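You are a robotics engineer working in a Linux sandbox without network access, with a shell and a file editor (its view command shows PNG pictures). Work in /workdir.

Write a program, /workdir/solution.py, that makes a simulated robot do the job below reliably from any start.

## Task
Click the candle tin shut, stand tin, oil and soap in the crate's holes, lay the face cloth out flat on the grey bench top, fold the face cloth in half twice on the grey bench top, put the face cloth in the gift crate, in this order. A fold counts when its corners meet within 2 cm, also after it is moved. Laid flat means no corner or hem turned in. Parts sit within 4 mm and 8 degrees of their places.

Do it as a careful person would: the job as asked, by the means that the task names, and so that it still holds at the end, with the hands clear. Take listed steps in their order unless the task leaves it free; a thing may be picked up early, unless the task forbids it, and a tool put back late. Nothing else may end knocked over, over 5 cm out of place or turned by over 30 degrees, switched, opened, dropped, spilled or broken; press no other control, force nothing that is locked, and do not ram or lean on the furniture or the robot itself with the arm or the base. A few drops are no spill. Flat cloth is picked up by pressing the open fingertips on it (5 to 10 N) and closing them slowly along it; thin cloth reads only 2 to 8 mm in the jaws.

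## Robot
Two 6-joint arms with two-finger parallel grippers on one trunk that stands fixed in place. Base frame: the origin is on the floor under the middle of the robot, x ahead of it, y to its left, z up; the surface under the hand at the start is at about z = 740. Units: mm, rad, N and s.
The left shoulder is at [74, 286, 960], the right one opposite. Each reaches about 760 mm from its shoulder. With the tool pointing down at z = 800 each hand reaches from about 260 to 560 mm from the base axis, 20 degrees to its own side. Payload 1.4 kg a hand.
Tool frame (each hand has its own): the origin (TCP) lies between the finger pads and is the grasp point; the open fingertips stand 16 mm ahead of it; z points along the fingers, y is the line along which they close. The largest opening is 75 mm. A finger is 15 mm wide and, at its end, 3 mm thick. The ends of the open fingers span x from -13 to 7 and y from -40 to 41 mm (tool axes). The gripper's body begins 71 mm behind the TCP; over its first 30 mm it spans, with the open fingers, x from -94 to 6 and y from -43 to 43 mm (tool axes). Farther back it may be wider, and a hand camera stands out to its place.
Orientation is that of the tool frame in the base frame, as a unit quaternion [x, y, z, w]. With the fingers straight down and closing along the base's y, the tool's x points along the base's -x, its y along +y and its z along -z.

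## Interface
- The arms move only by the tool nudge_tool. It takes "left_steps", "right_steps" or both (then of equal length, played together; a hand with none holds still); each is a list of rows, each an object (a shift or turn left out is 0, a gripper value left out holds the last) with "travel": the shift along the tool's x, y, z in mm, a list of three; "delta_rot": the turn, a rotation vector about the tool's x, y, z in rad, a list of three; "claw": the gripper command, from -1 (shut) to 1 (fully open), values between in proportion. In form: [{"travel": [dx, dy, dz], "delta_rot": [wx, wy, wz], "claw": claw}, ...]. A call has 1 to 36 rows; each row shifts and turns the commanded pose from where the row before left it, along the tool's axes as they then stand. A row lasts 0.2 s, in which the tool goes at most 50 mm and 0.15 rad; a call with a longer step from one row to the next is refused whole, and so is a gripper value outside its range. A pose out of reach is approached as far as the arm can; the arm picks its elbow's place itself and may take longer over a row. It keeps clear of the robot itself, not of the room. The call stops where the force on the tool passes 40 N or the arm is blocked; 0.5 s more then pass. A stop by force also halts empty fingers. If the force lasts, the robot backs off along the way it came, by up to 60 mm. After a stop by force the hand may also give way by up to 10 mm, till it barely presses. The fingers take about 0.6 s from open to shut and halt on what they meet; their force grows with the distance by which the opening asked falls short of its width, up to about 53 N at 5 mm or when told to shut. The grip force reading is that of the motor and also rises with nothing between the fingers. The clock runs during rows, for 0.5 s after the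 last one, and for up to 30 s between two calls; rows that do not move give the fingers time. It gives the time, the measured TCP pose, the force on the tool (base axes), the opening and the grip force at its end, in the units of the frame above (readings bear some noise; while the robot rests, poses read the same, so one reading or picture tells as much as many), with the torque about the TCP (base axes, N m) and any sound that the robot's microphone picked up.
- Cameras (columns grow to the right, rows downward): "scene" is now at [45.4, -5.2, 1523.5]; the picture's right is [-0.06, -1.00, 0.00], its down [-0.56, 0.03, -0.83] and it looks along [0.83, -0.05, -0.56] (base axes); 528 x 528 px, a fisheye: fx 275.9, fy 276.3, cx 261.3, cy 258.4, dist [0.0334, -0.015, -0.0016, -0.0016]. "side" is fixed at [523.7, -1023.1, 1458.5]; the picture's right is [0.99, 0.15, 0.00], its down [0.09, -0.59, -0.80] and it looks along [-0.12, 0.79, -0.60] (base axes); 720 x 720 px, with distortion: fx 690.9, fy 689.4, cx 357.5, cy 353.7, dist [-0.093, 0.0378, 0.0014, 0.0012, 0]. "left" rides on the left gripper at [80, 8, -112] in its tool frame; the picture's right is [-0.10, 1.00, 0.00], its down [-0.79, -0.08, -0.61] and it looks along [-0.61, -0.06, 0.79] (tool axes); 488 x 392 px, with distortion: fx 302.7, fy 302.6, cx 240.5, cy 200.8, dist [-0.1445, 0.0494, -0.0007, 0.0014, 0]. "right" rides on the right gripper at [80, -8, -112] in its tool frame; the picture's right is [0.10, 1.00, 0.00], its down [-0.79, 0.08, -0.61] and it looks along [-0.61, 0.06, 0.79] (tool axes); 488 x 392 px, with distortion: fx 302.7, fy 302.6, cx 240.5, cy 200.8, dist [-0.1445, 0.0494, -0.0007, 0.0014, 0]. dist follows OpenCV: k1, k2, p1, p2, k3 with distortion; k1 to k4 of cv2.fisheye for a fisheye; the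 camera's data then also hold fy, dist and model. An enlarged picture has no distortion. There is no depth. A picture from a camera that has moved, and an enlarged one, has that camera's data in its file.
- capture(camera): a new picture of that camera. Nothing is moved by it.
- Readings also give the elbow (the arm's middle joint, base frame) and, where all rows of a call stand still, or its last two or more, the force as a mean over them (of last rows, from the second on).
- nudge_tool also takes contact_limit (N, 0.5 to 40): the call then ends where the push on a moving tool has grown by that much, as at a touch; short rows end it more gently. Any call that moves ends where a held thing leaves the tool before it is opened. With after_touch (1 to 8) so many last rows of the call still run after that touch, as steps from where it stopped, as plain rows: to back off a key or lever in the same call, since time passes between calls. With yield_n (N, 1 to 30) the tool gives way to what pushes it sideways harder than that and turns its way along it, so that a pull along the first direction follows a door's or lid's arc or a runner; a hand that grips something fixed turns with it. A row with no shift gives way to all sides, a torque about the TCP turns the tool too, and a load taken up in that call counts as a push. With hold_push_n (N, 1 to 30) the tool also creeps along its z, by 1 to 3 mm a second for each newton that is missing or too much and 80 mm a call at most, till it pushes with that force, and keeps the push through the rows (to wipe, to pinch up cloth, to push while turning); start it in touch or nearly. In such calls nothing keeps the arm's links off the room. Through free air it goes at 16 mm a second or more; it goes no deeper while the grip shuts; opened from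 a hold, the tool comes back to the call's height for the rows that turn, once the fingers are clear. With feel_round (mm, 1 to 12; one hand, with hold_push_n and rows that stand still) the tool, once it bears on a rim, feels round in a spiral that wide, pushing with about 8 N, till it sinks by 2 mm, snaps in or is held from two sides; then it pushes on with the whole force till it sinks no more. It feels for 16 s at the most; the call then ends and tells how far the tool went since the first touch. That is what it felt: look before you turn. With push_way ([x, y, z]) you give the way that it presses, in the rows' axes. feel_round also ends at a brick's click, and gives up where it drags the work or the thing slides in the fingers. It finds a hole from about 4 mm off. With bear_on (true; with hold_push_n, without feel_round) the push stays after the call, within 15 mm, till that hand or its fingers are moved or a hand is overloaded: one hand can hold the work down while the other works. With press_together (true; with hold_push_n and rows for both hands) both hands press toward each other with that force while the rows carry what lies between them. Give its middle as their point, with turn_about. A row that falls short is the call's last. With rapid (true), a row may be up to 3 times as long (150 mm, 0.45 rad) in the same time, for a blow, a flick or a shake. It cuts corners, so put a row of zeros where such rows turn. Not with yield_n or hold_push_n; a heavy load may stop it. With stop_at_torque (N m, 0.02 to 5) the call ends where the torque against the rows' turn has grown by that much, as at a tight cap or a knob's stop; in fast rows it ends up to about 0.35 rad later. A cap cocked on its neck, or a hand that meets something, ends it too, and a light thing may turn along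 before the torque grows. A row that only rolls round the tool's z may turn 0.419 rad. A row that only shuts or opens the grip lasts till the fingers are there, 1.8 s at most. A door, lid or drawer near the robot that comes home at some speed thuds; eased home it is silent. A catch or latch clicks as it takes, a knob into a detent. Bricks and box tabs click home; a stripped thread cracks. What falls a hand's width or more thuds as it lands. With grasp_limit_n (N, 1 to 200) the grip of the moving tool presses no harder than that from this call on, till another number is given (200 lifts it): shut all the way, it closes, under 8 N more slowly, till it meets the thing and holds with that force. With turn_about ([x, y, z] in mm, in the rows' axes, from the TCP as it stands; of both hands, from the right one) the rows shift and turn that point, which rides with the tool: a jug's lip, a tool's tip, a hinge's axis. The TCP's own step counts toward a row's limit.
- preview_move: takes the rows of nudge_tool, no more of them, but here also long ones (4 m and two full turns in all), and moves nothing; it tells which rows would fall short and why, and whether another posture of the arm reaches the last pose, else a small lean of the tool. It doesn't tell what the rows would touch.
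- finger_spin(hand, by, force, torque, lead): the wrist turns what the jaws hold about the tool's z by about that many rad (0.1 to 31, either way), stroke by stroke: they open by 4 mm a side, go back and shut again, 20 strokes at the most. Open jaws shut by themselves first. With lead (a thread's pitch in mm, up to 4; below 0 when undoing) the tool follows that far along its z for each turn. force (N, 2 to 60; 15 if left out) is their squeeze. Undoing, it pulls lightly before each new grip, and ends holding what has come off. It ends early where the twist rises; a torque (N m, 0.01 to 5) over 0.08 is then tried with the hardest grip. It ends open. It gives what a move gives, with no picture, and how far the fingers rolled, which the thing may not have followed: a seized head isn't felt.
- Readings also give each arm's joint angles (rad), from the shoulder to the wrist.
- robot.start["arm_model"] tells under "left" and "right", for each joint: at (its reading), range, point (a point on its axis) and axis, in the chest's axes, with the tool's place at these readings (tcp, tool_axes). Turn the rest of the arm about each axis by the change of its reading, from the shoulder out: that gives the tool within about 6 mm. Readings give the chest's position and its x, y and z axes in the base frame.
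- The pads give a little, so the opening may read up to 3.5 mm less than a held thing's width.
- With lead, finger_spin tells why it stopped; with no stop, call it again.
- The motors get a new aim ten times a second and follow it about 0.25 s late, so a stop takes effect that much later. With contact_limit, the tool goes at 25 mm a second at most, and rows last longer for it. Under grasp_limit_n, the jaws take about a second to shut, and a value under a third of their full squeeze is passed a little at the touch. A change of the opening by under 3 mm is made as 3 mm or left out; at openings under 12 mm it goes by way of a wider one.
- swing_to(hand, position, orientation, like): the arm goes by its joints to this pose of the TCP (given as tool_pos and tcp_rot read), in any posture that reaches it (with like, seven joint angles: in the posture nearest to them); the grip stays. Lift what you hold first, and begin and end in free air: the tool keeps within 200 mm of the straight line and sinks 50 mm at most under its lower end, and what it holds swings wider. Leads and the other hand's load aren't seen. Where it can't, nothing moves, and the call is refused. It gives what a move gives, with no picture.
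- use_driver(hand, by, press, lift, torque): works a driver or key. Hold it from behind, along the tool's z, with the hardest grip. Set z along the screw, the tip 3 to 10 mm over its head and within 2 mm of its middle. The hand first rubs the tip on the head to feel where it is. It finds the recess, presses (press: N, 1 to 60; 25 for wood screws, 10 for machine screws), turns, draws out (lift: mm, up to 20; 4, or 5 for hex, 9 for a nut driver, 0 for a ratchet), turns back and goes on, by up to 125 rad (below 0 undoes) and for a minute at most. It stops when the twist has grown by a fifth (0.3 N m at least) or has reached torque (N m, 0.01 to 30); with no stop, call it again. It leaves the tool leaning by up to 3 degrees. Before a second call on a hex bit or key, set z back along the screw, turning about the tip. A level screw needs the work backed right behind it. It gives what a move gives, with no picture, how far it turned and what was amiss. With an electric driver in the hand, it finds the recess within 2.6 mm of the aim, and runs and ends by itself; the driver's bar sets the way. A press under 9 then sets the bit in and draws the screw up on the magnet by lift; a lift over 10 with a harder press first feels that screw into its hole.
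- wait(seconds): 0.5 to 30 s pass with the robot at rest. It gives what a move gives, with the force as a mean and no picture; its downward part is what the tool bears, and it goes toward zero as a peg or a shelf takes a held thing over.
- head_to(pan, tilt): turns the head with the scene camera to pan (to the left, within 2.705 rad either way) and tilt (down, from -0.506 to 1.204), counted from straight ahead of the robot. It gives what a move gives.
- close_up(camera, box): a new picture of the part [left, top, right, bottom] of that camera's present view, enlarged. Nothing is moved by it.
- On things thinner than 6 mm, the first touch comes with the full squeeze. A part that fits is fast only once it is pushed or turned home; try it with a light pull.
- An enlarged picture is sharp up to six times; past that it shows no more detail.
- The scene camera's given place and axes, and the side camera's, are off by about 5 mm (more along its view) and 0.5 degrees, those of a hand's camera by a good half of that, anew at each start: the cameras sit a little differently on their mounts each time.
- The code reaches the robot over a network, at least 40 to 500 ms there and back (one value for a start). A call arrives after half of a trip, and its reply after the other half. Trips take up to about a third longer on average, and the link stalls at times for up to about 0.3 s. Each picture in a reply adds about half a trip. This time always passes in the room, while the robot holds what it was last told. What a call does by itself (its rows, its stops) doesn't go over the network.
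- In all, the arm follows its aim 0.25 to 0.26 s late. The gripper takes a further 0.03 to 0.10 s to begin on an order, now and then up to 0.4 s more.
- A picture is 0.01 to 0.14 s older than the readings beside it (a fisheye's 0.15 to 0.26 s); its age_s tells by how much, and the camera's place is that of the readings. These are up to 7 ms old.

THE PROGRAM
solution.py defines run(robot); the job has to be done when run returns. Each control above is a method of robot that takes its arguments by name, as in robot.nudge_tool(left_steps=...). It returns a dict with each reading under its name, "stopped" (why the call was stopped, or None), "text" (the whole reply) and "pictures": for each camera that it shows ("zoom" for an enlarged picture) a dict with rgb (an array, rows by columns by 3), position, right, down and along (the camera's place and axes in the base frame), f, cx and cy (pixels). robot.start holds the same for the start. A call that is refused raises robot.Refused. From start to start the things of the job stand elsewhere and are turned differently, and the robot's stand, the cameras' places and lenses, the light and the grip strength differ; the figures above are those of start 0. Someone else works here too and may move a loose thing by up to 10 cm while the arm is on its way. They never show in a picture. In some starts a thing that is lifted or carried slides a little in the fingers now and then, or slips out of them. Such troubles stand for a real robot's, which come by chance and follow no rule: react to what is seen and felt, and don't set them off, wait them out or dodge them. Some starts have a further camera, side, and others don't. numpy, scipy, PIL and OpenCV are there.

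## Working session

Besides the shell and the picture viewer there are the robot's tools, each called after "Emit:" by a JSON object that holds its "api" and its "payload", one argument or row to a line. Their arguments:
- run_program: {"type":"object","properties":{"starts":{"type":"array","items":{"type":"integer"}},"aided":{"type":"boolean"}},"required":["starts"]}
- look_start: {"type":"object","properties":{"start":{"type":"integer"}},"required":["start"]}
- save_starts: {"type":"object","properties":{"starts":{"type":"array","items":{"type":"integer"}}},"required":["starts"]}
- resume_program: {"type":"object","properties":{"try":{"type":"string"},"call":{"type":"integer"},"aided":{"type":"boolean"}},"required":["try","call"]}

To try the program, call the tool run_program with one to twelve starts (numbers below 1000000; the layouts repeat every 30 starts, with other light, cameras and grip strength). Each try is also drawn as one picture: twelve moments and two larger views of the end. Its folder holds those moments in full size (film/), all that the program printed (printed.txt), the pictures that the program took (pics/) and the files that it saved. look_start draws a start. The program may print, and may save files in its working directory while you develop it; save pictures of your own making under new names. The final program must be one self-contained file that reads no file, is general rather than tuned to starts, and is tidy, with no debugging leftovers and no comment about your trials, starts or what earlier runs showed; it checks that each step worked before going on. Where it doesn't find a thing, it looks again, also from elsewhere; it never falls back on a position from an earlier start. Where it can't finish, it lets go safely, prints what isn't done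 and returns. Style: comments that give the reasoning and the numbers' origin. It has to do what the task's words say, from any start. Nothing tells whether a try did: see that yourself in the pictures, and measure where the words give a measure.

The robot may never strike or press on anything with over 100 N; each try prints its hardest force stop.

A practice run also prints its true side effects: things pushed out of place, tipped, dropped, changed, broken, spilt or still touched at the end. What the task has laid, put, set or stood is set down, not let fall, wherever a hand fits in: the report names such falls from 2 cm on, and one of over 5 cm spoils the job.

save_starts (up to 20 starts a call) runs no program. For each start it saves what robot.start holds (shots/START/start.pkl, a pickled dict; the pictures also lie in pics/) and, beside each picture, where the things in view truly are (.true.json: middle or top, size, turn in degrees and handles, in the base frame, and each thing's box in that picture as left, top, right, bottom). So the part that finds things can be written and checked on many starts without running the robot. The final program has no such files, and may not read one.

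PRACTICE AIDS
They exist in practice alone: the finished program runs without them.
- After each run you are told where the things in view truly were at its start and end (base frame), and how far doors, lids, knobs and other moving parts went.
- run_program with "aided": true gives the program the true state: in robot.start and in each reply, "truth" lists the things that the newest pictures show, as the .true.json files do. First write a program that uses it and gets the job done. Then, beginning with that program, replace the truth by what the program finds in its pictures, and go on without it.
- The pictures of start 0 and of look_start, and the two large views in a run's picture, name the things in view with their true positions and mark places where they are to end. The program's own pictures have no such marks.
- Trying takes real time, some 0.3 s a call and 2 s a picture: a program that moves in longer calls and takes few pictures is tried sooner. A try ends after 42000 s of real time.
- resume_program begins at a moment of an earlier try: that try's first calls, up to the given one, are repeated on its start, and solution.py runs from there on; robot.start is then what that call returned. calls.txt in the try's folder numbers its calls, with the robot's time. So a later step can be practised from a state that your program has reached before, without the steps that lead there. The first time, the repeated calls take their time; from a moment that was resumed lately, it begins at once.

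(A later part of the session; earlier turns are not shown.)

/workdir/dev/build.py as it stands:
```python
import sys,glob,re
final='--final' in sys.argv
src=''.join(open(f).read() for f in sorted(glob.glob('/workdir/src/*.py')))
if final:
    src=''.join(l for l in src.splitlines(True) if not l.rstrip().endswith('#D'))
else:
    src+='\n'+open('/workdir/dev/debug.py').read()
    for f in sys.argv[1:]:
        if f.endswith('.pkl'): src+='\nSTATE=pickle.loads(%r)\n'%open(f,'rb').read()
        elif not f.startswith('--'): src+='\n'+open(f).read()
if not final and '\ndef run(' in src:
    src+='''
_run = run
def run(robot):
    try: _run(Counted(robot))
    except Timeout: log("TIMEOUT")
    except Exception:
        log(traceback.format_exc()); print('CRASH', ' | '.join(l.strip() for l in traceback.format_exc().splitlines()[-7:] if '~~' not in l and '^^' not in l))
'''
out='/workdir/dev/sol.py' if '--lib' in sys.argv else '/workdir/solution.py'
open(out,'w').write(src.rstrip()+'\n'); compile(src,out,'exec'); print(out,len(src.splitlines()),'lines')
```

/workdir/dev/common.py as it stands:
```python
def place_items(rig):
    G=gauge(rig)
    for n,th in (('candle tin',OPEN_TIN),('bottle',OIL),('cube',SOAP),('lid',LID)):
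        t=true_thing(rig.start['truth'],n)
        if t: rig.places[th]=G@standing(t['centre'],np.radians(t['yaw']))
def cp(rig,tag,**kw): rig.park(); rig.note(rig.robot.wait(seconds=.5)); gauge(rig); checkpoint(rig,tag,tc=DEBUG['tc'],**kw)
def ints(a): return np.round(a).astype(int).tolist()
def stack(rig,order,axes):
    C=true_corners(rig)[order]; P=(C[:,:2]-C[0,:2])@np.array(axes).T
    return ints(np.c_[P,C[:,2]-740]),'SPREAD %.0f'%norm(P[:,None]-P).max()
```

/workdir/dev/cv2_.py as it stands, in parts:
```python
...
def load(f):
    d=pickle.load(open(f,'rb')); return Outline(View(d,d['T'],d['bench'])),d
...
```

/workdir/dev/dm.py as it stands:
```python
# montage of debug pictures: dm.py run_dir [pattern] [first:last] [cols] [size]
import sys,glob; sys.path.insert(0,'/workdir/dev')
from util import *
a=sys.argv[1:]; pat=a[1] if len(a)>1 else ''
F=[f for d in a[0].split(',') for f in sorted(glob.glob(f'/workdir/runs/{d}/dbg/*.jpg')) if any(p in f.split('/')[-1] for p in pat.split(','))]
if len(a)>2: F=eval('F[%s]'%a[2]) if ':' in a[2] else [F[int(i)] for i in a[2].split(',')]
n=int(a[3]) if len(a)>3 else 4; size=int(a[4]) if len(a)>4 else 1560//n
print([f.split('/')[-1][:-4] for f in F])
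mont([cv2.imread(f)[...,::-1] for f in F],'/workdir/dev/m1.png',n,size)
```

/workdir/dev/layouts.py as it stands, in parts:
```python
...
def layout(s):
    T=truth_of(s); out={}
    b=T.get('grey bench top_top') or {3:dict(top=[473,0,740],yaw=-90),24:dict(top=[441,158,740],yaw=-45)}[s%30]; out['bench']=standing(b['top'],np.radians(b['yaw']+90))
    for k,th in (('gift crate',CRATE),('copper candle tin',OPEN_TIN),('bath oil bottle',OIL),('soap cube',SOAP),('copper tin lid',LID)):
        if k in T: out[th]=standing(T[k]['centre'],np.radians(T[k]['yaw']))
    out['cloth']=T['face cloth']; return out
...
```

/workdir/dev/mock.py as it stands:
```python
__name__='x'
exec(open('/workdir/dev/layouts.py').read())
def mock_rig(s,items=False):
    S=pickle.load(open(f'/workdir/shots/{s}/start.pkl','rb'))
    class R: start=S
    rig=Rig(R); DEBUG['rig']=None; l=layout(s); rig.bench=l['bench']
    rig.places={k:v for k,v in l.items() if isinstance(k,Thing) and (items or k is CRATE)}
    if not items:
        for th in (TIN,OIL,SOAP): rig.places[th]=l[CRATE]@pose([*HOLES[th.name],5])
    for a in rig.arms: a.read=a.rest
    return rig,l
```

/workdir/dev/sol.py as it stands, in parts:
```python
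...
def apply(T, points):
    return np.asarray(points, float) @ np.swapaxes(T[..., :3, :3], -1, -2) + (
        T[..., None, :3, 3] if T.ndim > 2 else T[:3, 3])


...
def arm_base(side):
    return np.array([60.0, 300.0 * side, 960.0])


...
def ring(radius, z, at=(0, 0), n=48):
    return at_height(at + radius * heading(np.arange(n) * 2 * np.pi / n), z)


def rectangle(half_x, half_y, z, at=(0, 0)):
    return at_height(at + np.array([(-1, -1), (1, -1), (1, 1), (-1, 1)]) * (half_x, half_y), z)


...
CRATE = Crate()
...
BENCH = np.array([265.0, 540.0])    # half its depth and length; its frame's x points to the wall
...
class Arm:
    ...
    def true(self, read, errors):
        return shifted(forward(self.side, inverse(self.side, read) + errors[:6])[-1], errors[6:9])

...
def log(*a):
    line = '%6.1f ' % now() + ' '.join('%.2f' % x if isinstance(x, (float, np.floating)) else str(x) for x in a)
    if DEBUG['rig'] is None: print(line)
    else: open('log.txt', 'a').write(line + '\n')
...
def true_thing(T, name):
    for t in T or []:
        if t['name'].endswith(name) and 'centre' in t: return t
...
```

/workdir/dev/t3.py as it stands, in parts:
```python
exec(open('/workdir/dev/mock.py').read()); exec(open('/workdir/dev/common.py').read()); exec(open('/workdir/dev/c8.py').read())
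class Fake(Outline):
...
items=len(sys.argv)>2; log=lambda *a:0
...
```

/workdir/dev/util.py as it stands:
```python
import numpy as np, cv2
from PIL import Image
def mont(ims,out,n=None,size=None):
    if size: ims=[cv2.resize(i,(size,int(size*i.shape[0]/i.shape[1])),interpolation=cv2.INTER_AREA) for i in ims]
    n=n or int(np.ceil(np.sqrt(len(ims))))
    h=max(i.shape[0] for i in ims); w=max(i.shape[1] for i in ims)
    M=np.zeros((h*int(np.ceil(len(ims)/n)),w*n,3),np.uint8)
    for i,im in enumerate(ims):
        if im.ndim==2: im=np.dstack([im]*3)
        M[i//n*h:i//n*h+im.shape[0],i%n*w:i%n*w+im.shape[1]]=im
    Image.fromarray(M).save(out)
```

```bash
cd /workdir && for s in 20 6 21 7; do echo == $s; grep -v "  T \|  S \|calib\|survey" runs/024_start$s/log.txt | sed -n '/CHECKPOINT cal/,$p' | grep "CLOTH\|hem\|corner\|carry\|trouble\|stop\|stroke" | sed 's/, /,/g; s/  */ /g' | cut -c1-165 | head -28; done; python3 dev/dm.py '024_start20,024_start6,024_start21' cloth "2,3,4,5,6,9,10,11,12,14,15,16,17,18,19" 5
```

```text
== 20
 62.9 CLOTH area 0.29 sides [258. 99. 197. 94.] true 0.27 [106. 150. 228. 10.] 810.00
 62.9 corner [ 415.6 -129.1] 1.12 True
 62.9 carry [('right',[0.0,0.0])] [ 438.3 -111. 740. ] [38.5 0. ] -> [ 334. -168.9 740. ] [69.8 0. ] 0.52 rows 67
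 112.2 CLOTH area 0.51 sides [391. 5. 371. 83.] true 0.48 [264. 172. 234. 214.] 775.00
 112.2 hem [ 344.2 -197.3] [503.6 -34.5] -1.27 True
 112.2 carry [('right',[180.0,0.0]),('left',[180.0,0.0])] [414.1 -96.9 740. ] [136.8 0. ] -> [577.6 30.3 740. ] [-177.1 0. ] 1.58 rows 48
 165.6 CLOTH area 0.97 sides [298. 296. 229. 294.] true 0.94 [298. 295. 220. 243.] 761.00
 165.6 hem [ 298.5 -103.6] [ 595.5 -102.3] 2.18 False
 165.6 hem [308.3 197.1] [ 298.5 -103.6] 1.98 True
 165.6 carry [('left',[90.0,0.0]),('right',[90.0,0.0])] [325.5 45.6 740. ] [-1.8 0. ] -> [292.7 42.5 740. ] [-6.8 0. ] 0.77 rows 52
 202.7 CLOTH area 0.95 sides [296. 262. 298. 282.] true 0.93 [295. 238. 282. 278.] 766.00
 202.7 hem [289.8 186.8] [ 286.3 -110.6] 2.23 True
 202.7 carry [('left',[90.0,0.0]),('right',[90.0,0.0])] [313.5 36.4 740. ] [0.3 0. ] -> [292.7 42.5 740. ] [-6.8 0. ] 0.81 rows 52
 238.5 CLOTH area 0.86 sides [298. 230. 298. 262.] true 0.85 [289. 176. 285. 256.] 767.00
 238.5 hem [ 291.2 -108.5] [ 515.9 -156. ] 1.12 False
 238.5 hem [ 515.9 -156. ] [580.5 137.8] 0.79 True
 238.5 carry [('right',[-90.0,0.0]),('left',[-90.0,0.0])] [529.5 -5.5 740. ] [167. 0.] -> [573.1 40.2 740. ] [177.3 0. ] 1.03 rows 51
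 259.8 stop: stopped in row 5 (left hand): the held thing left the tool; the commanded pose is now the [] 36.47023403386058
 265.1 trouble the cloth slipped out
 271.4 CLOTH area 0.81 sides [299. 240. 227. 295.] true 0.80 [295. 204. 218. 295.] 772.00
 271.4 hem [355.3 197. ] [ 307.1 -100.4] 2.09 True
 271.4 carry [('left',[90.0,0.0]),('right',[90.0,0.0])] [353.5 42.6 740. ] [-8. 0.] -> [292.7 42.5 740. ] [-6.8 0. ] 0.77 rows 50
 310.5 CLOTH area 0.86 sides [296. 233. 298. 263.] true 0.85 [281. 203. 297. 266.] 767.00
== 6
 53.1 CLOTH area 0.31 sides [ 81. 253. 104. 189.] true 0.31 [110. 163. 239. 27.] 806.00
 53.1 corner [ 447.9 -220. ] 0.60 True
 53.1 carry [('right',[0.0,0.0])] [ 450.3 -191.1 740. ] [85.2 0. ] -> [ 338.8 -189.6 740. ] [70.7 0. ] 0.44 rows 65
 92.4 CLOTH area 0.47 sides [313. 70. 285. 212.] true 0.47 [172. 289. 283. 210.] 772.00
 92.4 hem [ 335.2 -217.7] [513.8 7.3] 1.22 True
 92.4 carry [('right',[-90.0,0.0]),('left',[-90.0,0.0])] [412. -89.1 740. ] [143. 0.] -> [568.6 -1.1 740. ] [171.6 0. ] 0.49 rows 48
 135.8 CLOTH area 0.87 sides [296. 231. 279. 298.] true 0.85 [297. 227. 280. 298.] 764.00
 135.8 hem [ 564.5 -155.5] [623.1 121.7] 1.77 True
 135.8 carry [('right',[-90.0,0.0]),('left',[180.0,0.0])] [577.7 -7.9 740. ] [171.4 0. ] -> [548.7 -3.9 740. ] [178.7 0. ] 1.18 rows 55
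 174.5 CLOTH area 0.90 sides [298. 242. 286. 297.] true 0.87 [297. 235. 286. 294.] 768.00
 174.5 hem [287.1 149.2] [ 313.7 -150.3] 2.14 True
 174.5 carry [('left',[-90.0,0.0]),('right',[-90.0,0.0])] [322. 1.1 740. ] [5.1 0. ] -> [399.3 -78.9 740. ] [91.1 0. ] 0.58 rows 54
 210.6 stop: ['left hand out of reach,approached as far as the arm can'] 15.779019392284113
 211.8 stop: ['left hand out of reach,approached as far as the arm can'] 19.321846790472875
 212.9 stop: stopped in row 3 (left hand): the arm was blocked (arm near the other arm); the commanded [] 17.887339426490897
 214.0 stop: ['left hand out of reach,approached as far as the arm can'] 17.341273624542467
 216.4 stop: ['left hand out of reach,approached as far as the arm can'] 15.959677560914187
 216.4 trouble the cloth could not be carried on
 229.6 CLOTH area 0.92 sides [298. 265. 295. 257.] true 0.90 [293. 226. 297. 263.] 772.00
 229.6 hem [554.9 187.9] [253.9 187.6] 1.92 False
 229.6 hem [253.9 187.6] [265.2 -79.5] 1.56 True
 229.6 carry [('left',[0.0,0.0]),('right',[0.0,0.0])] [279.9 57.2 740. ] [1. 0.] -> [278.6 -28. 740. ] [0.4 0. ] 1.18 rows 54
 267.6 CLOTH area 0.94 sides [270. 286. 295. 294.] true 0.92 [288. 293. 292. 253.] 762.00
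== 21
 65.0 CLOTH area 0.31 sides [258. 81. 205. 92.] true 0.29 [ 99. 159. 235. 18.] 810.00
 65.0 corner [ 493.5 -143.1] 0.97 True
 65.0 carry [('right',[-45.0,0.0])] [ 509.6 -118.9 740. ] [56.3 0. ] -> [ 498.7 -188.3 740. ] [87.9 0. ] 1.05 rows 67
 103.7 CLOTH area 0.49 sides [ 56. 376. 19. 377.] true 0.44 [170. 226. 224. 210.] 779.00
 103.7 corner [446.3 156.4] 0.91 True
 103.7 carry [('left',[45.0,0.0])] [470.2 139.9 740. ] [-34.5 0. ] -> [557.2 209.3 740. ] [-97.9 0. ] 1.22 rows 71
 144.0 CLOTH area 0.47 sides [350. 114. 306. 75.] true 0.45 [244. 136. 154. 230.] 772.00
 144.0 hem [622.4 -55.7] [651.5 248.1] 0.52 True
 144.0 carry [('right',[180.0,0.0]),('left',[180.0,0.0])] [611.3 95.9 740. ] [173.8 0. ] -> [647.1 -3.8 740. ] [179.9 0. ] 4.19 rows 53
 174.6 stop: stopped in row 3 (right hand): the held thing left the tool; the commanded pose is now the [] 97.94855000998791
 179.6 trouble the cloth slipped out
 185.8 CLOTH area 0.48 sides [332. 128. 309. 72.] true 0.46 [237. 146. 156. 234.] 772.00
 185.8 corner [ 549. -110.4] 1.82 True
 185.8 carry [('right',[-45.0,0.0])] [548.8 -81.4 740. ] [90.4 0. ] -> [ 498.7 -188.3 740. ] [87.9 0. ] 1.25 rows 63
 228.8 CLOTH area 0.51 sides [111. 373. 101. 287.] true 0.48 [161. 271. 246. 137.] 771.00
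 228.8 corner [468.3 192.1] 1.00 True
 228.8 carry [('left',[45.0,0.0])] [471. 163.2 740. ] [-84.7 0. ] -> [557.2 209.3 740. ] [-97.9 0. ] 1.22 rows 65
 266.9 CLOTH area 0.49 sides [391. 22. 318. 162.] true 0.47 [159. 247. 226. 211.] 769.00
 266.9 corner [ 434.5 -128.3] -0.49 True
 266.9 carry [('right',[-45.0,0.0])] [ 447.2 -102.2 740. ] [64.2 0. ] -> [ 498.7 -188.3 740. ] [87.9 0. ] 1.05 rows 66
 317.9 CLOTH area 0.57 sides [200. 287. 163. 266.] true 0.54 [195. 284. 261. 141.] 778.00
== 7
 64.7 CLOTH area 0.31 sides [260. 96. 198. 99.] true 0.31 [ 97. 163. 261. 63.] 802.00
 64.7 corner [ 417.1 -128. ] 0.95 True
 64.7 carry [('right',[0.0,0.0])] [ 430.4 -102.2 740. ] [62.6 0. ] -> [ 379.1 -161.4 740. ] [71. 0.] 0.60 rows 64
 104.3 CLOTH area 0.53 sides [ 20. 421. 7. 425.] true 0.53 [286. 285. 285. 265.] 763.00
 104.3 hem [ 383.1 -188.6] [549.2 45.5] 0.95 True
 104.3 carry [('right',[-90.0,0.0]),('left',[-90.0,0.0])] [453.2 -56.9 740. ] [146.1 0. ] -> [562.3 76.2 740. ] [167.9 0. ] 1.14 rows 52
 125.1 stop: stopped in row 9 (right hand): the held thing left the tool; the commanded pose is now the [] 11.272530574766023
 127.0 stop: stopped in row 1 (right hand): the held thing left the tool; the commanded pose is now the [] 11.259098721960285
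 152.7 CLOTH area 0.53 sides [ 13. 413. 45. 396.] true 0.52 [290. 288. 291. 264.] 763.00
 152.7 hem [522.8 -77.4] [626.4 191.1] 0.18 True
 152.7 carry [('right',[-90.0,0.0]),('left',[180.0,0.0])] [564.3 69.7 740. ] [162.5 0. ] -> [562.3 76.2 740. ] [167.9 0. ] 1.78 rows 53
 193.7 CLOTH area 0.53 sides [ 18. 418. 5. 424.] true 0.53 [286. 284. 287. 264.] 763.00
 193.7 corner [565.2 -77.6] 2.09 True
 193.7 carry [('right',[-45.0,0.0])] [558.2 -49.5 740. ] [103.9 0. ] -> [ 398.5 -177.9 740. ] [75.6 0. ] 1.26 rows 60
 232.3 CLOTH area 0.55 sides [293. 274. 407. 28.] true 0.53 [268. 285. 279. 292.] 761.00
 232.3 hem [320.5 66.3] [ 404.4 -203.3] 0.41 True
 232.3 carry [('left',[-90.0,0.0]),('right',[0.0,0.0])] [380.7 -58.4 740. ] [15.8 0. ] -> [318.7 2.3 740. ] [2.1 0. ] 1.06 rows 51
 273.0 CLOTH area 1.02 sides [295. 294. 295. 299.] true 1.00 [296. 292. 293. 299.] 748.00
 275.7 carry [('left',[-90.0,14.0]),('right',[90.0,14.0])] [325.8 -4.2 740. ] [-0.1 0. ] -> [555.8 -10.8 740. ] [0.1 0. ] 0.20 rows 16
 310.4 CLOTH area 0.53 sides [300. 148. 292. 156.] true 0.52 [ 29. 289. 21. 298.] 763.00
 313.0 carry [('left',[90.0,40.0])] [562.9 119.7 740. ] [-95.1 0. ] -> [556.8 -86.7 740. ] [-92.2 0. ] 0.28 rows 15
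 340.5 CLOTH area 0.28 sides [160. 145. 159. 153.] true 0.27 [58. 23. 17. 61.] 792.00
 345.1 CLOTH area 0.28 sides [158. 145. 160. 153.] true 0.27 [58. 23. 17. 61.] 792.00
['017_cloth', '018_cloth', '019_cloth', '020_cloth', '021_cloth', '017_cloth', '018_cloth', '019_cloth', '020_cloth', '016_cloth', '017_cloth', '018_cloth', '019_cloth', '020_cloth', '021_cloth']
```

View /workdir/dev/m1.png

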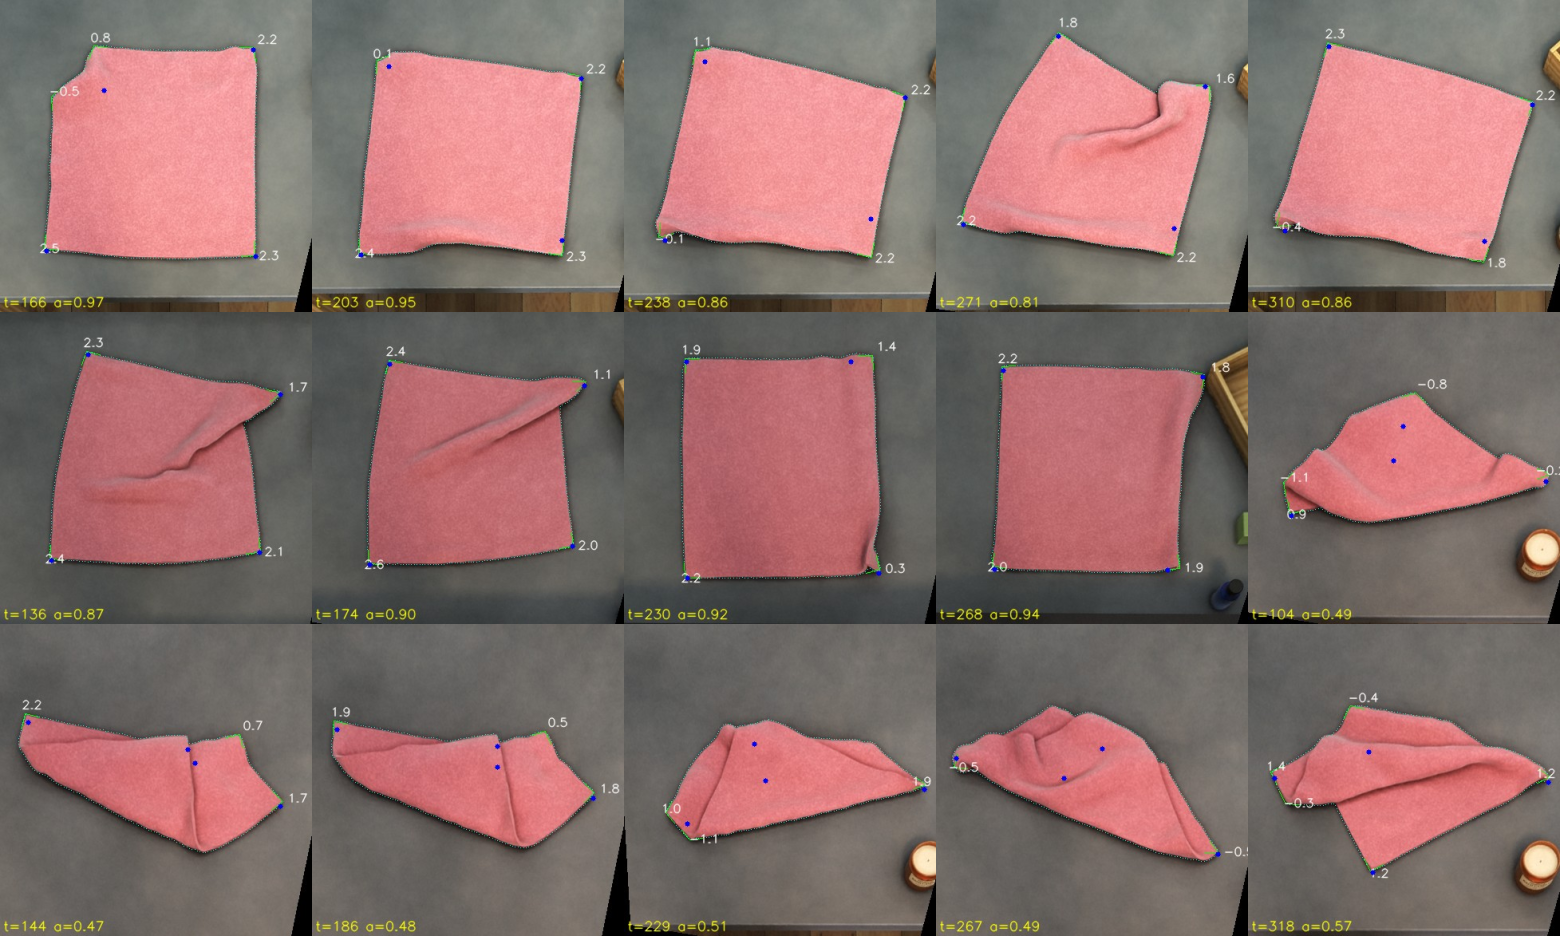

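```bash
cd /workdir && cat > dev/hs.py <<'E'
import re,glob,sys,numpy as np
rows=[]
for f in sorted(sum([glob.glob(f'/workdir/runs/{r}_*/log.txt') for r in sys.argv[1:]],[])):
    L=open(f).read().splitlines(); last=None; kind=None; c=None; extra=''
    for i,l in enumerate(L):
        if 'CLOTH' in l:
            m=re.search(r'area (\S+) sides \[(.*?)\] true (\S+) \[(.*?)\] (\S+)',l)
            if not m: continue
            cur=(float(m[1]),[int(float(x)) for x in m[4].split()],m[5])
            if kind=='hem' and c: rows.append((f.split('/')[-2].replace('_start',' '),l.split()[0],c,last,cur,merit,extra))
            last=cur; kind=None; c=None; extra=''
        elif ' hem ' in l and 'True' in l: kind='hem'; merit=l.split()[-2]
        elif ' carry ' in l and kind:
            g=re.findall(r"\('(\w)\w+', \[(\S+?),",l); y=re.findall(r'\[ *(\S+) +0\. *\]',l); c=(' '.join(a+b[:-2] for a,b in g),y[0],y[1])
        elif 'trouble' in l: extra+='T'
        elif 'left the tool' in l: extra+='s'
for r in sorted(rows,key=lambda r:(r[3][0]>.8,abs(float(r[2][2]))>120,r[2][0])):
    print('%-7s %5s %-12s %6s>%6s m%5s %.2f > %.2f %s %s %s'%(r[0],r[1],*r[2],r[5],r[3][0],r[4][0],r[4][1],r[4][2][:3],r[6]), 'FLAT' if min(r[4][1])>282 and r[4][0]>.96 else '')
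E
python3 dev/hs.py 021 022 024
```

```text
021 10  277.2 l-90 r-90      65.5>  10.8 m 0.79 0.54 > 0.54 [298, 32, 296, 19] 757  
021 22  408.2 l-90 r-90      15.5>   -1. m-0.99 0.50 > 0.45 [214, 98, 279, 287] 790  
021 4   148.8 l-90 r-90       0.2>  14.7 m-0.68 0.47 > 0.52 [295, 86, 192, 88] 766  
021 20  559.9 l-90 r0        38.3>  12.8 m-1.11 0.45 > 0.63 [247, 248, 271, 97] 775  
022 21  315.8 l-90 r0        38.5>  -0.3 m-0.49 0.46 > 0.81 [299, 156, 292, 227] 762  
024 7   273.0 l-90 r0        15.8>   2.1 m 0.41 0.55 > 1.02 [296, 292, 293, 299] 748  FLAT
021 10  322.6 l0 r0          16.6>    6. m 1.02 0.54 > 0.62 [297, 123, 295, 44] 767 s 
022 21  144.0 l0 r90         27.1>  -2.3 m-0.60 0.46 > 1.00 [287, 291, 295, 287] 759  FLAT
021 10  509.6 l90 r90       -21.8>   3.5 m-0.80 0.52 > 0.49 [140, 296, 151, 189] 773  
021 17  123.8 l90 r90       -16.3>   -4. m-1.08 0.46 > 0.50 [231, 225, 205, 294] 769  
021 4   575.0 l90 r90       -69.3>   1.2 m-0.84 0.53 > 0.60 [296, 39, 296, 88] 760  
021 40  288.6 l90 r90       -80.6>   3.8 m 0.20 0.52 > 0.57 [295, 44, 297, 42] 761  
022 17  244.4 l90 r90       -10.4>  -3.9 m-1.02 0.38 > 0.74 [211, 295, 292, 223] 765  
024 37  325.1 r-90 l-90     169.8> 101.8 m 0.09 0.59 > 0.86 [293, 291, 123, 284] 762 s 
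021 22  174.1 r-90 l-90     176.8> 176.4 m-0.07 0.78 > 1.01 [294, 294, 276, 298] 759  
021 34  132.2 r-90 l-90     150.9> 176.7 m 1.44 0.49 > 0.86 [296, 223, 276, 292] 764  
021 37  132.9 r-90 l-90     166.7> 176.4 m 1.21 0.50 > 0.92 [296, 230, 294, 235] 754  
021 40  133.1 r-90 l-90     152.2> 178.7 m 1.14 0.50 > 0.81 [292, 189, 285, 230] 767  
022 10  166.0 r-90 l-90    -177.4> 176.4 m 1.46 0.80 > 0.91 [296, 230, 295, 229] 755  
022 22  132.3 r-90 l-90     145.2> 176.4 m 1.23 0.51 > 0.84 [296, 202, 288, 297] 764  
022 6   133.7 r-90 l-90     145.3> 171.6 m-0.67 0.53 > 1.03 [299, 287, 291, 297] 749  FLAT
024 4   138.0 r-90 l-90     143.5>  178. m-0.67 0.49 > 1.01 [296, 283, 293, 291] 753  FLAT
024 6   135.8 r-90 l-90      143.> 171.6 m 1.22 0.47 > 0.87 [297, 227, 280, 298] 764  
024 7   152.7 r-90 l-90     146.1> 167.9 m 0.95 0.53 > 0.53 [290, 288, 291, 264] 763 ss 
022 10  125.9 r-90 l180     143.8>-177.4 m-0.17 0.48 > 0.80 [292, 168, 295, 240] 765  
022 14  140.5 r-90 l180     146.5>-177.4 m-0.33 0.53 > 0.82 [295, 179, 285, 291] 767  
022 26  140.2 r-90 l180     127.7>-175.6 m 0.18 0.51 > 0.83 [289, 187, 277, 299] 767 s 
022 40  124.7 r-90 l180      143.>-177.2 m 1.20 0.52 > 1.01 [297, 284, 291, 296] 748  FLAT
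022 6   272.4 r-90 l180    -170.9> 178.7 m 0.86 0.59 > 1.01 [299, 281, 294, 292] 750  
022 7   140.5 r-90 l180     143.7> 157.4 m 0.56 0.49 > 1.01 [298, 289, 294, 294] 752  FLAT
024 10  129.4 r-90 l180     144.9>-177.5 m 0.69 0.46 > 0.84 [297, 211, 281, 298] 765 s 
024 17  120.2 r-90 l180     138.3>-179.9 m 1.07 0.47 > 0.88 [298, 237, 282, 296] 766  
024 22  134.5 r-90 l180     142.8>-177.5 m-0.22 0.49 > 1.02 [281, 250, 296, 298] 760 s 
024 40  139.5 r-90 l180     142.9>-177.2 m 0.14 0.52 > 0.52 [288, 281, 284, 281] 760 s 
024 7   193.7 r-90 l180     162.5> 167.9 m 0.18 0.53 > 0.53 [286, 284, 287, 264] 763  
021 16  127.3 r0 l-90        120.>  150. m-0.27 0.51 > 0.49 [251, 257, 252, 237] 808 T 
021 16  174.7 r0 l-90       121.5> 139.7 m-0.50 0.49 > 0.48 [261, 235, 241, 246] 802 T 
021 20  143.3 r180 l-90     137.2>  178. m 0.83 0.52 > 0.91 [297, 252, 283, 294] 767  
021 22  569.7 r180 l-90     125.2> 168.2 m 0.37 0.53 > 1.03 [296, 298, 295, 290] 749  FLAT
021 34  514.1 r180 l-90     149.4> 176.7 m 0.35 0.52 > 0.80 [291, 128, 291, 231] 766  
024 14  141.4 r180 l-90      144.>  177. m 0.82 0.48 > 0.91 [293, 237, 288, 230] 752  
024 26  134.1 r180 l-90     140.9> 174.4 m-0.73 0.50 > 1.03 [299, 294, 272, 258] 756  
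024 40  175.9 r180 l-90    -176.6> 176.7 m 0.89 0.52 > 0.87 [292, 216, 283, 296] 770  
021 10  124.8 r180 l180     145.6>-177.5 m 1.17 0.51 > 0.91 [297, 269, 294, 242] 763  
021 14  309.4 r180 l180    -176.4>  177. m-0.03 0.54 > 1.02 [295, 291, 290, 298] 748  FLAT
021 14  617.0 r180 l180    -176.1>  177. m-0.70 0.42 > 0.79 [270, 161, 295, 268] 771  
021 17  401.3 r180 l180     172.3>-179.9 m-0.11 0.53 > 1.03 [299, 296, 295, 298] 747  FLAT
021 20  602.7 r180 l180     124.9>-177.3 m-0.46 0.63 > 1.02 [287, 294, 294, 296] 750  FLAT
021 22  132.7 r180 l180     157.9>-179.4 m 0.67 0.53 > 0.78 [299, 272, 293, 119] 759  
021 34  547.9 r180 l180     177.9>-179.1 m-1.03 0.80 > 0.83 [294, 166, 284, 239] 763  
021 37  582.5 r180 l180     169.1> 176.4 m 0.60 0.45 > 1.02 [288, 296, 297, 296] 754  FLAT
021 4   435.3 r180 l180     155.3>-177.3 m-0.95 0.41 > 1.01 [297, 293, 289, 293] 750  FLAT
021 40  314.5 r180 l180    -175.7>-177.2 m 0.74 0.57 > 0.55 [279, 45, 292, 46] 758 sT 
021 40  403.8 r180 l180     167.1>-177.2 m 1.24 0.56 > 1.03 [293, 288, 299, 294] 748  FLAT
021 6   144.6 r180 l180     158.2> 178.7 m-0.02 0.50 > 0.92 [295, 236, 281, 215] 757  
021 6   433.1 r180 l180     175.1> 178.7 m-1.15 0.41 > 0.42 [239, 69, 228, 24] 776  
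021 6   470.0 r180 l180     178.1> 178.7 m-1.18 0.42 > 0.41 [263, 92, 245, 23] 774  
021 7   156.3 r180 l180     166.4> 176.1 m 1.19 0.45 > 1.03 [297, 294, 296, 296] 748  FLAT
021 7   489.0 r180 l180    -123.8> 176.1 m-0.65 0.40 > 0.65 [293, 117, 278, 220] 768  
021 7   589.7 r180 l180     165.8> 176.1 m 0.37 0.38 > 0.95 [265, 281, 298, 296] 754  
022 20  146.5 r180 l180      136.>-177.1 m-1.19 0.53 > 0.87 [298, 262, 176, 259] 766  
022 37  130.7 r180 l180     142.9> 176.5 m 0.22 0.51 > 1.03 [298, 296, 296, 296] 749  FLAT
024 20  165.6 r180 l180     136.8>-177.1 m-1.27 0.51 > 0.97 [298, 295, 220, 243] 761  
024 21  185.8 r180 l180     173.8> 179.9 m 0.52 0.47 > 0.48 [237, 146, 156, 234] 772 sT 
024 37  124.7 r180 l180     144.4> 176.5 m 1.30 0.54 > 1.03 [297, 293, 295, 296] 747  FLAT
021 22  447.4 r180 l90     -118.2> 177.2 m 0.92 0.45 > 1.01 [293, 298, 283, 294] 748  FLAT
021 34  478.2 r180 l90     -141.5>-179.1 m-0.06 0.52 > 0.52 [267, 228, 283, 250] 772 T 
021 40  524.7 r180 l90     -139.5>-171.1 m 0.96 0.59 > 1.02 [285, 298, 298, 294] 750  FLAT
022 17  279.6 r180 l90       126.>-179.9 m 1.63 0.74 > 1.02 [297, 291, 292, 295] 751  FLAT
022 21  279.8 r180 l90     -144.4> 179.9 m 0.18 0.51 > 0.46 [133, 210, 282, 182] 766  
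022 37  294.3 r180 l90     -172.9> 155.2 m 0.05 0.52 > 0.53 [176, 256, 196, 277] 770 s 
022 4   140.1 r180 l90      144.9>  178. m-0.09 0.49 > 1.01 [296, 292, 293, 284] 753 s FLAT
021 17  156.1 r90 l90       -157.>-175.1 m 0.84 0.50 > 1.01 [283, 296, 288, 296] 752  FLAT
021 4   186.8 r90 l90      -153.8> -170. m 1.03 0.52 > 1.02 [295, 287, 296, 292] 751  FLAT
022 26  236.3 l-90 r-90      21.4>   5.3 m 0.03 0.91 > 0.95 [293, 244, 299, 289] 763  
022 26  272.4 l-90 r-90      10.8>   5.3 m 1.55 0.95 > 0.90 [293, 181, 299, 294] 759  
024 6   229.6 l-90 r-90       5.1>  91.1 m 2.14 0.90 > 0.92 [293, 226, 297, 263] 772 T 
021 7   633.0 l-90 r0         2.5>  12.5 m 1.83 0.95 > 1.03 [297, 294, 294, 294] 748  FLAT
022 10  308.4 l-90 r0         5.6>    6. m 2.16 0.91 > 0.91 [296, 244, 298, 239] 757 s 
024 10  158.7 l0 r-90         18.>    6. m 1.73 0.84 > 1.03 [296, 293, 297, 291] 750  FLAT
024 17  149.4 l0 r-90         7.5>   5.8 m 1.82 0.88 > 1.03 [295, 290, 298, 293] 748  FLAT
021 37  237.7 l0 r0          -3.5>   6.8 m 2.85 0.91 > 0.89 [268, 238, 299, 242] 760  
021 6   177.5 l0 r0           -8.>  12.5 m 1.62 0.92 > 0.87 [297, 226, 295, 227] 762  
024 40  211.4 l0 r0           5.8>   6.3 m 0.85 0.87 > 1.04 [295, 295, 297, 291] 750  FLAT
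024 6   267.6 l0 r0            1.>   0.4 m 1.56 0.92 > 0.94 [288, 293, 292, 253] 762  
021 34  207.0 l0 r90          2.2>   1.3 m 1.54 0.92 > 1.03 [295, 291, 298, 293] 746  FLAT
022 14  176.5 l0 r90          18.>   -7. m 1.30 0.82 > 0.95 [290, 231, 297, 295] 759  
021 34  584.0 l90 r0         -5.9>  -1.6 m 0.49 0.83 > 0.92 [284, 174, 295, 296] 770  
021 20  179.6 l90 r90         0.4>   1.2 m 1.63 0.91 > 1.02 [298, 292, 298, 289] 749  FLAT
022 20  182.3 l90 r90         4.1>  -6.8 m 1.92 0.87 > 0.93 [277, 294, 285, 251] 767  
022 22  165.8 l90 r90         7.3>  -9.7 m 1.59 0.84 > 0.96 [294, 239, 299, 290] 765  
024 20  202.7 l90 r90        -1.8>  -6.8 m 1.98 0.97 > 0.95 [295, 238, 282, 278] 766  
024 20  238.5 l90 r90         0.3>  -6.8 m 2.23 0.95 > 0.86 [289, 176, 285, 256] 767  
024 20  310.5 l90 r90         -8.>  -6.8 m 2.09 0.81 > 0.86 [281, 203, 297, 266] 767  
024 26  169.6 l90 r90        -8.3>  -0.2 m 2.32 1.03 > 0.96 [294, 241, 297, 297] 765  
021 37  171.6 r-90 l-90     171.2> 176.4 m 2.09 0.92 > 0.91 [295, 230, 295, 231] 753  
021 37  206.3 r-90 l-90     173.4> 176.4 m 2.15 0.91 > 0.91 [295, 221, 298, 236] 753  
021 37  273.6 r-90 l-90    -175.9> 176.4 m 1.77 0.89 > 0.89 [295, 220, 296, 233] 753  
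021 37  310.4 r-90 l-90     177.5> 176.4 m 2.47 0.89 > 0.91 [297, 227, 294, 232] 753  
021 37  345.9 r-90 l-90     176.9> 176.4 m 2.24 0.91 > 1.01 [299, 282, 293, 290] 749  
022 10  233.8 r-90 l-90     179.4> 176.4 m 1.75 0.91 > 0.90 [299, 219, 292, 234] 757  
022 14  221.8 r-90 l-90     170.6>  177. m 2.08 0.95 > 1.02 [296, 282, 295, 293] 750  
022 22  205.7 r-90 l-90     172.4> 177.8 m 2.11 0.96 > 1.02 [298, 284, 291, 295] 751  FLAT
024 14  227.4 r-90 l-90    -179.8>  177. m 2.00 1.00 > 1.01 [298, 284, 294, 293] 750  FLAT
024 20  271.4 r-90 l-90      167.> 177.3 m 0.79 0.86 > 0.81 [295, 204, 218, 295] 772 sT 
024 22  170.0 r-90 l-90     175.5> 176.4 m 1.99 1.02 > 1.02 [299, 286, 296, 292] 749  FLAT
022 10  199.4 r-90 l180     168.6>-177.4 m 2.06 0.91 > 0.91 [298, 219, 294, 236] 755  
022 10  269.3 r-90 l180     176.6>-177.4 m 2.06 0.90 > 0.91 [298, 215, 296, 237] 756  
024 14  187.4 r-90 l180      169.>-177.4 m 1.90 0.91 > 1.00 [270, 250, 293, 295] 757  
024 6   174.5 r-90 l180     171.4> 178.7 m 1.77 0.87 > 0.90 [297, 235, 286, 294] 768  
021 10  157.9 r180 l180     178.7>-177.5 m 1.72 0.91 > 1.02 [298, 288, 290, 296] 750  FLAT
021 34  171.4 r180 l180      176.>-179.1 m 1.48 0.86 > 0.92 [297, 253, 281, 296] 767  
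021 40  177.0 r180 l180     179.6>-177.2 m 1.98 0.81 > 0.92 [294, 234, 294, 224] 755  
021 40  209.9 r180 l180    -179.8>-177.2 m 2.12 0.92 > 1.04 [298, 295, 296, 294] 748  FLAT
022 21  350.9 r180 l180     166.7> 179.9 m 1.86 0.81 > 1.02 [296, 292, 297, 290] 749  FLAT
022 26  197.7 r180 l180    -174.5> 179.6 m 0.86 0.83 > 0.91 [287, 258, 219, 287] 773 T 
022 26  316.1 r180 l180     179.1> 179.6 m 2.14 0.90 > 1.04 [298, 295, 296, 291] 749  FLAT
024 26  211.0 r180 l180    -178.6>  180. m 1.43 0.96 > 1.03 [298, 295, 295, 288] 748 s FLAT
022 20  224.9 r180 l90      173.9>-177.1 m 1.79 0.93 > 1.01 [297, 284, 285, 278] 753  
021 6   212.0 r90 l90      -169.2>-167.8 m 1.74 0.87 > 1.01 [298, 292, 291, 285] 754  FLAT
```

```bash
cd /workdir
cat dev/layouts.py dev/t3.py; cat > dev/top.py <<'E'
import sys; exec(open('/workdir/dev/mock.py').read())
ims=[]
for s in eval(sys.argv[1]):
    l=layout(s); im=np.full((390,390,3),255,np.uint8); P=lambda p:(int(195-p[1]/4),int(340-p[0]/4))
    def poly(pts,c): cv2.polylines(im,[np.array([P(p) for p in pts])],True,c,1,cv2.LINE_AA)
    poly(apply(l['bench'],rectangle(*BENCH,0)),(0,0,0)); poly(rectangle(113,402,0,(48,0)),(160,160,160))
    for k,T in l.items():
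        if k is CRATE:
            for ln in CRATE.lines[1:]: poly(apply(T,ln),(0,100,200))
        elif isinstance(k,Thing): poly(apply(T,ring(k.radius,0)),(200,0,0))
    for side in (1,-1):
        for r in (490,636): cv2.circle(im,P(arm_base(side)),r//4,(0,200,0) if side>0 else (0,0,255),1)
    t=true_thing(json.load(open(f'/workdir/shots/{s}/pics/000_scene.true.json')) if 0 else None,'cloth')
    cv2.putText(im,str(s),(5,20),0,.7,(0,0,0),2); ims.append(im)
ims+=[ims[0]*0]*(-len(ims)%4); cv2.imwrite('/workdir/dev/m1.png',np.vstack([np.hstack(ims[i:i+4]) for i in range(0,len(ims),4)]))
E
python3 dev/build.py --lib; python3 dev/top.py "[8,18,19,24,27,0,1,9,11,22,25,29,21,3,5,13]"
```

```text
exec(open('/workdir/dev/sol.py').read())
import json,glob
def truth_of(s):
    T={}
    for f in sorted(glob.glob(f'/workdir/shots/{s}/pics/*.true.json')):
        d=json.load(open(f)); d=d['things'] if isinstance(d,dict) else d
        for t in d: T[t['name']+('_top' if 'top' in t else '')]=t
    return T
def layout(s):
    T=truth_of(s); out={}
    b=T.get('grey bench top_top') or {3:dict(top=[473,0,740],yaw=-90),24:dict(top=[441,158,740],yaw=-45)}[s%30]; out['bench']=standing(b['top'],np.radians(b['yaw']+90))
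    for k,th in (('gift crate',CRATE),('copper candle tin',OPEN_TIN),('bath oil bottle',OIL),('soap cube',SOAP),('copper tin lid',LID)):
        if k in T: out[th]=standing(T[k]['centre'],np.radians(T[k]['yaw']))
    out['cloth']=T['face cloth']; return out
def px(p): p=np.asarray(p)[...,:2]; return np.int32(np.stack([155-p[...,1]/5.2,215-p[...,0]/5.2],-1)*8)
def draw(l,s):
    im=np.full((235,310,3),255,np.uint8)
    def poly(P,c,fill=False):
        (cv2.fillPoly(im,[px(P)],c,cv2.LINE_AA,3) if fill else cv2.polylines(im,[px(P)],True,c,1,cv2.LINE_AA,3))
    poly(apply(l['bench'],rectangle(*BENCH,0)),(215,215,215),True); poly(rectangle(113,402,0,(48,0)),(0,0,0))
    for sd in (1,-1): poly(ring(636,0,(60,300*sd)),(150,150,255)); poly(ring(490,0,(60,300*sd)),(200,200,255))
    for line in CRATE.lines: poly(apply(l[CRATE],line),(40,90,140))
    for th,c in ((OPEN_TIN,(0,60,200)),(LID,(0,150,255)),(OIL,(255,0,0)),(SOAP,(0,170,0))):
        if th in l: poly(ring(th.radius,0,l[th][:2,3]),c,True)
    C=np.array(l['cloth']['own_corners']); poly(ring(80,0,l['cloth']['centre'][:2]),(180,100,255)); poly(np.array([C[2],l['cloth']['centre']]),(180,0,255))
    cv2.putText(im,str(s),(3,16),0,.6,(0,0,0),1); return im,poly
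if __name__=='__main__':
    ims=[draw(layout(s),s)[0] for s in range(30)]
    cv2.imwrite('/workdir/dev/m1.png',np.vstack([np.hstack(ims[i:i+5]) for i in range(0,30,5)]))
exec(open('/workdir/dev/mock.py').read()); exec(open('/workdir/dev/common.py').read()); exec(open('/workdir/dev/c8.py').read())
class Fake(Outline):
    def __init__(s,P):
        P=np.asarray(P)[:,:2]; P=P if cross2(P[1]-P[0],P[2]-P[1])>0 else P[::-1]; s.rim=along_loop(P,2.)[0]; s.centre=P.mean(0); s.area=abs(cross2(P,np.roll(P,-1,0)).sum())/2
import sys
items=len(sys.argv)>2; log=lambda *a:0
for s in eval(sys.argv[1]):
    rig,l=mock_rig(s,items); t=[time.time()]; out=[]
    def step(c,name):
        t.append(time.time()); out.append('%s %s(%.1fs)'%(name,'%.1f@%d,%d/%d %s'%(c.cost,*c.site[:2,3],np.degrees(yaw_of(c.site)),''.join(a.name[0] for a in c.holds)) if c else None,t[-1]-t[-2]))
        if not c: raise Trouble('')
        rig.travel({a:d[0] for a,d in c.down.items()},40.)
        for a in c.holds: a.read=c.down[a][2]
        c.pinch()
        for a in c.holds: a.read=c.tracks[a][-1]
        c.let_go((18,0,4))
        rig.park(); t.append(time.time()); return c
    def play(tracks,claws=None,**k):
        for a,tr in tracks.items():
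            a.read=tr[-1]; assert claws is None or len(claws)<=len(tr)
    rig.play=play
    try:
        sites,costs=flat_sites(rig); home=apply(sites[0],(135,0,0))[:2]
        C=np.array(l['cloth']['own_corners']); d=bearing(np.array(l['cloth']['centre'])-C[2])
        c=step(plan_corner_lay(rig,Corner(C[2,:2],heading(d-.78),heading(d+.78),1.57,1,0),home,0),'corner')
        side=1 if abs(wrap(yaw_of(c.frames[-1])-yaw_of(c.site)+.78))<.1 else -1
        P=apply(c.site,at_height([(-20,0),(255,125*side),(385,-135*side)],0))[:,:2]; P=P[::-1] if side==1 else P
        K=[Corner(P[i],unit(P[(i+1)%3]-P[i]),unit(P[i-1]-P[i]),[.8,1.57,.8][i],1,0) for i in range(3)]
        c=step(cheapest(plan_hem_lay(rig,Fake(P),K[i],K[i+1],sites,costs) for i in ((0,1) if side==1 else (1,0))),'hem')
        o=Fake(apply(c.site,at_height(SQUARE,0))); Q=o.rim[o.quad]; k=np.argmin([middle_of(e)[0] for e in o.edges]); Q=np.roll(Q,-k,0); a,b,c_,d=Q
        c=step(plan_first_fold(rig,Q,creep=1.),'f1'); way=c.site[:2,0]
        o=Fake([d,(a+d)/2,(b+c_)/2,c_])
        c=step(cheapest(plan_second_fold(rig,strip_ends(o,way,sd),creep=1.,lean=.5) for sd in (1,-1)),'f2')
    except Trouble as e: out.append('TROUBLE %s'%e)
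    print(s,*out,flush=True)
/workdir/dev/sol.py 1698 lines
```

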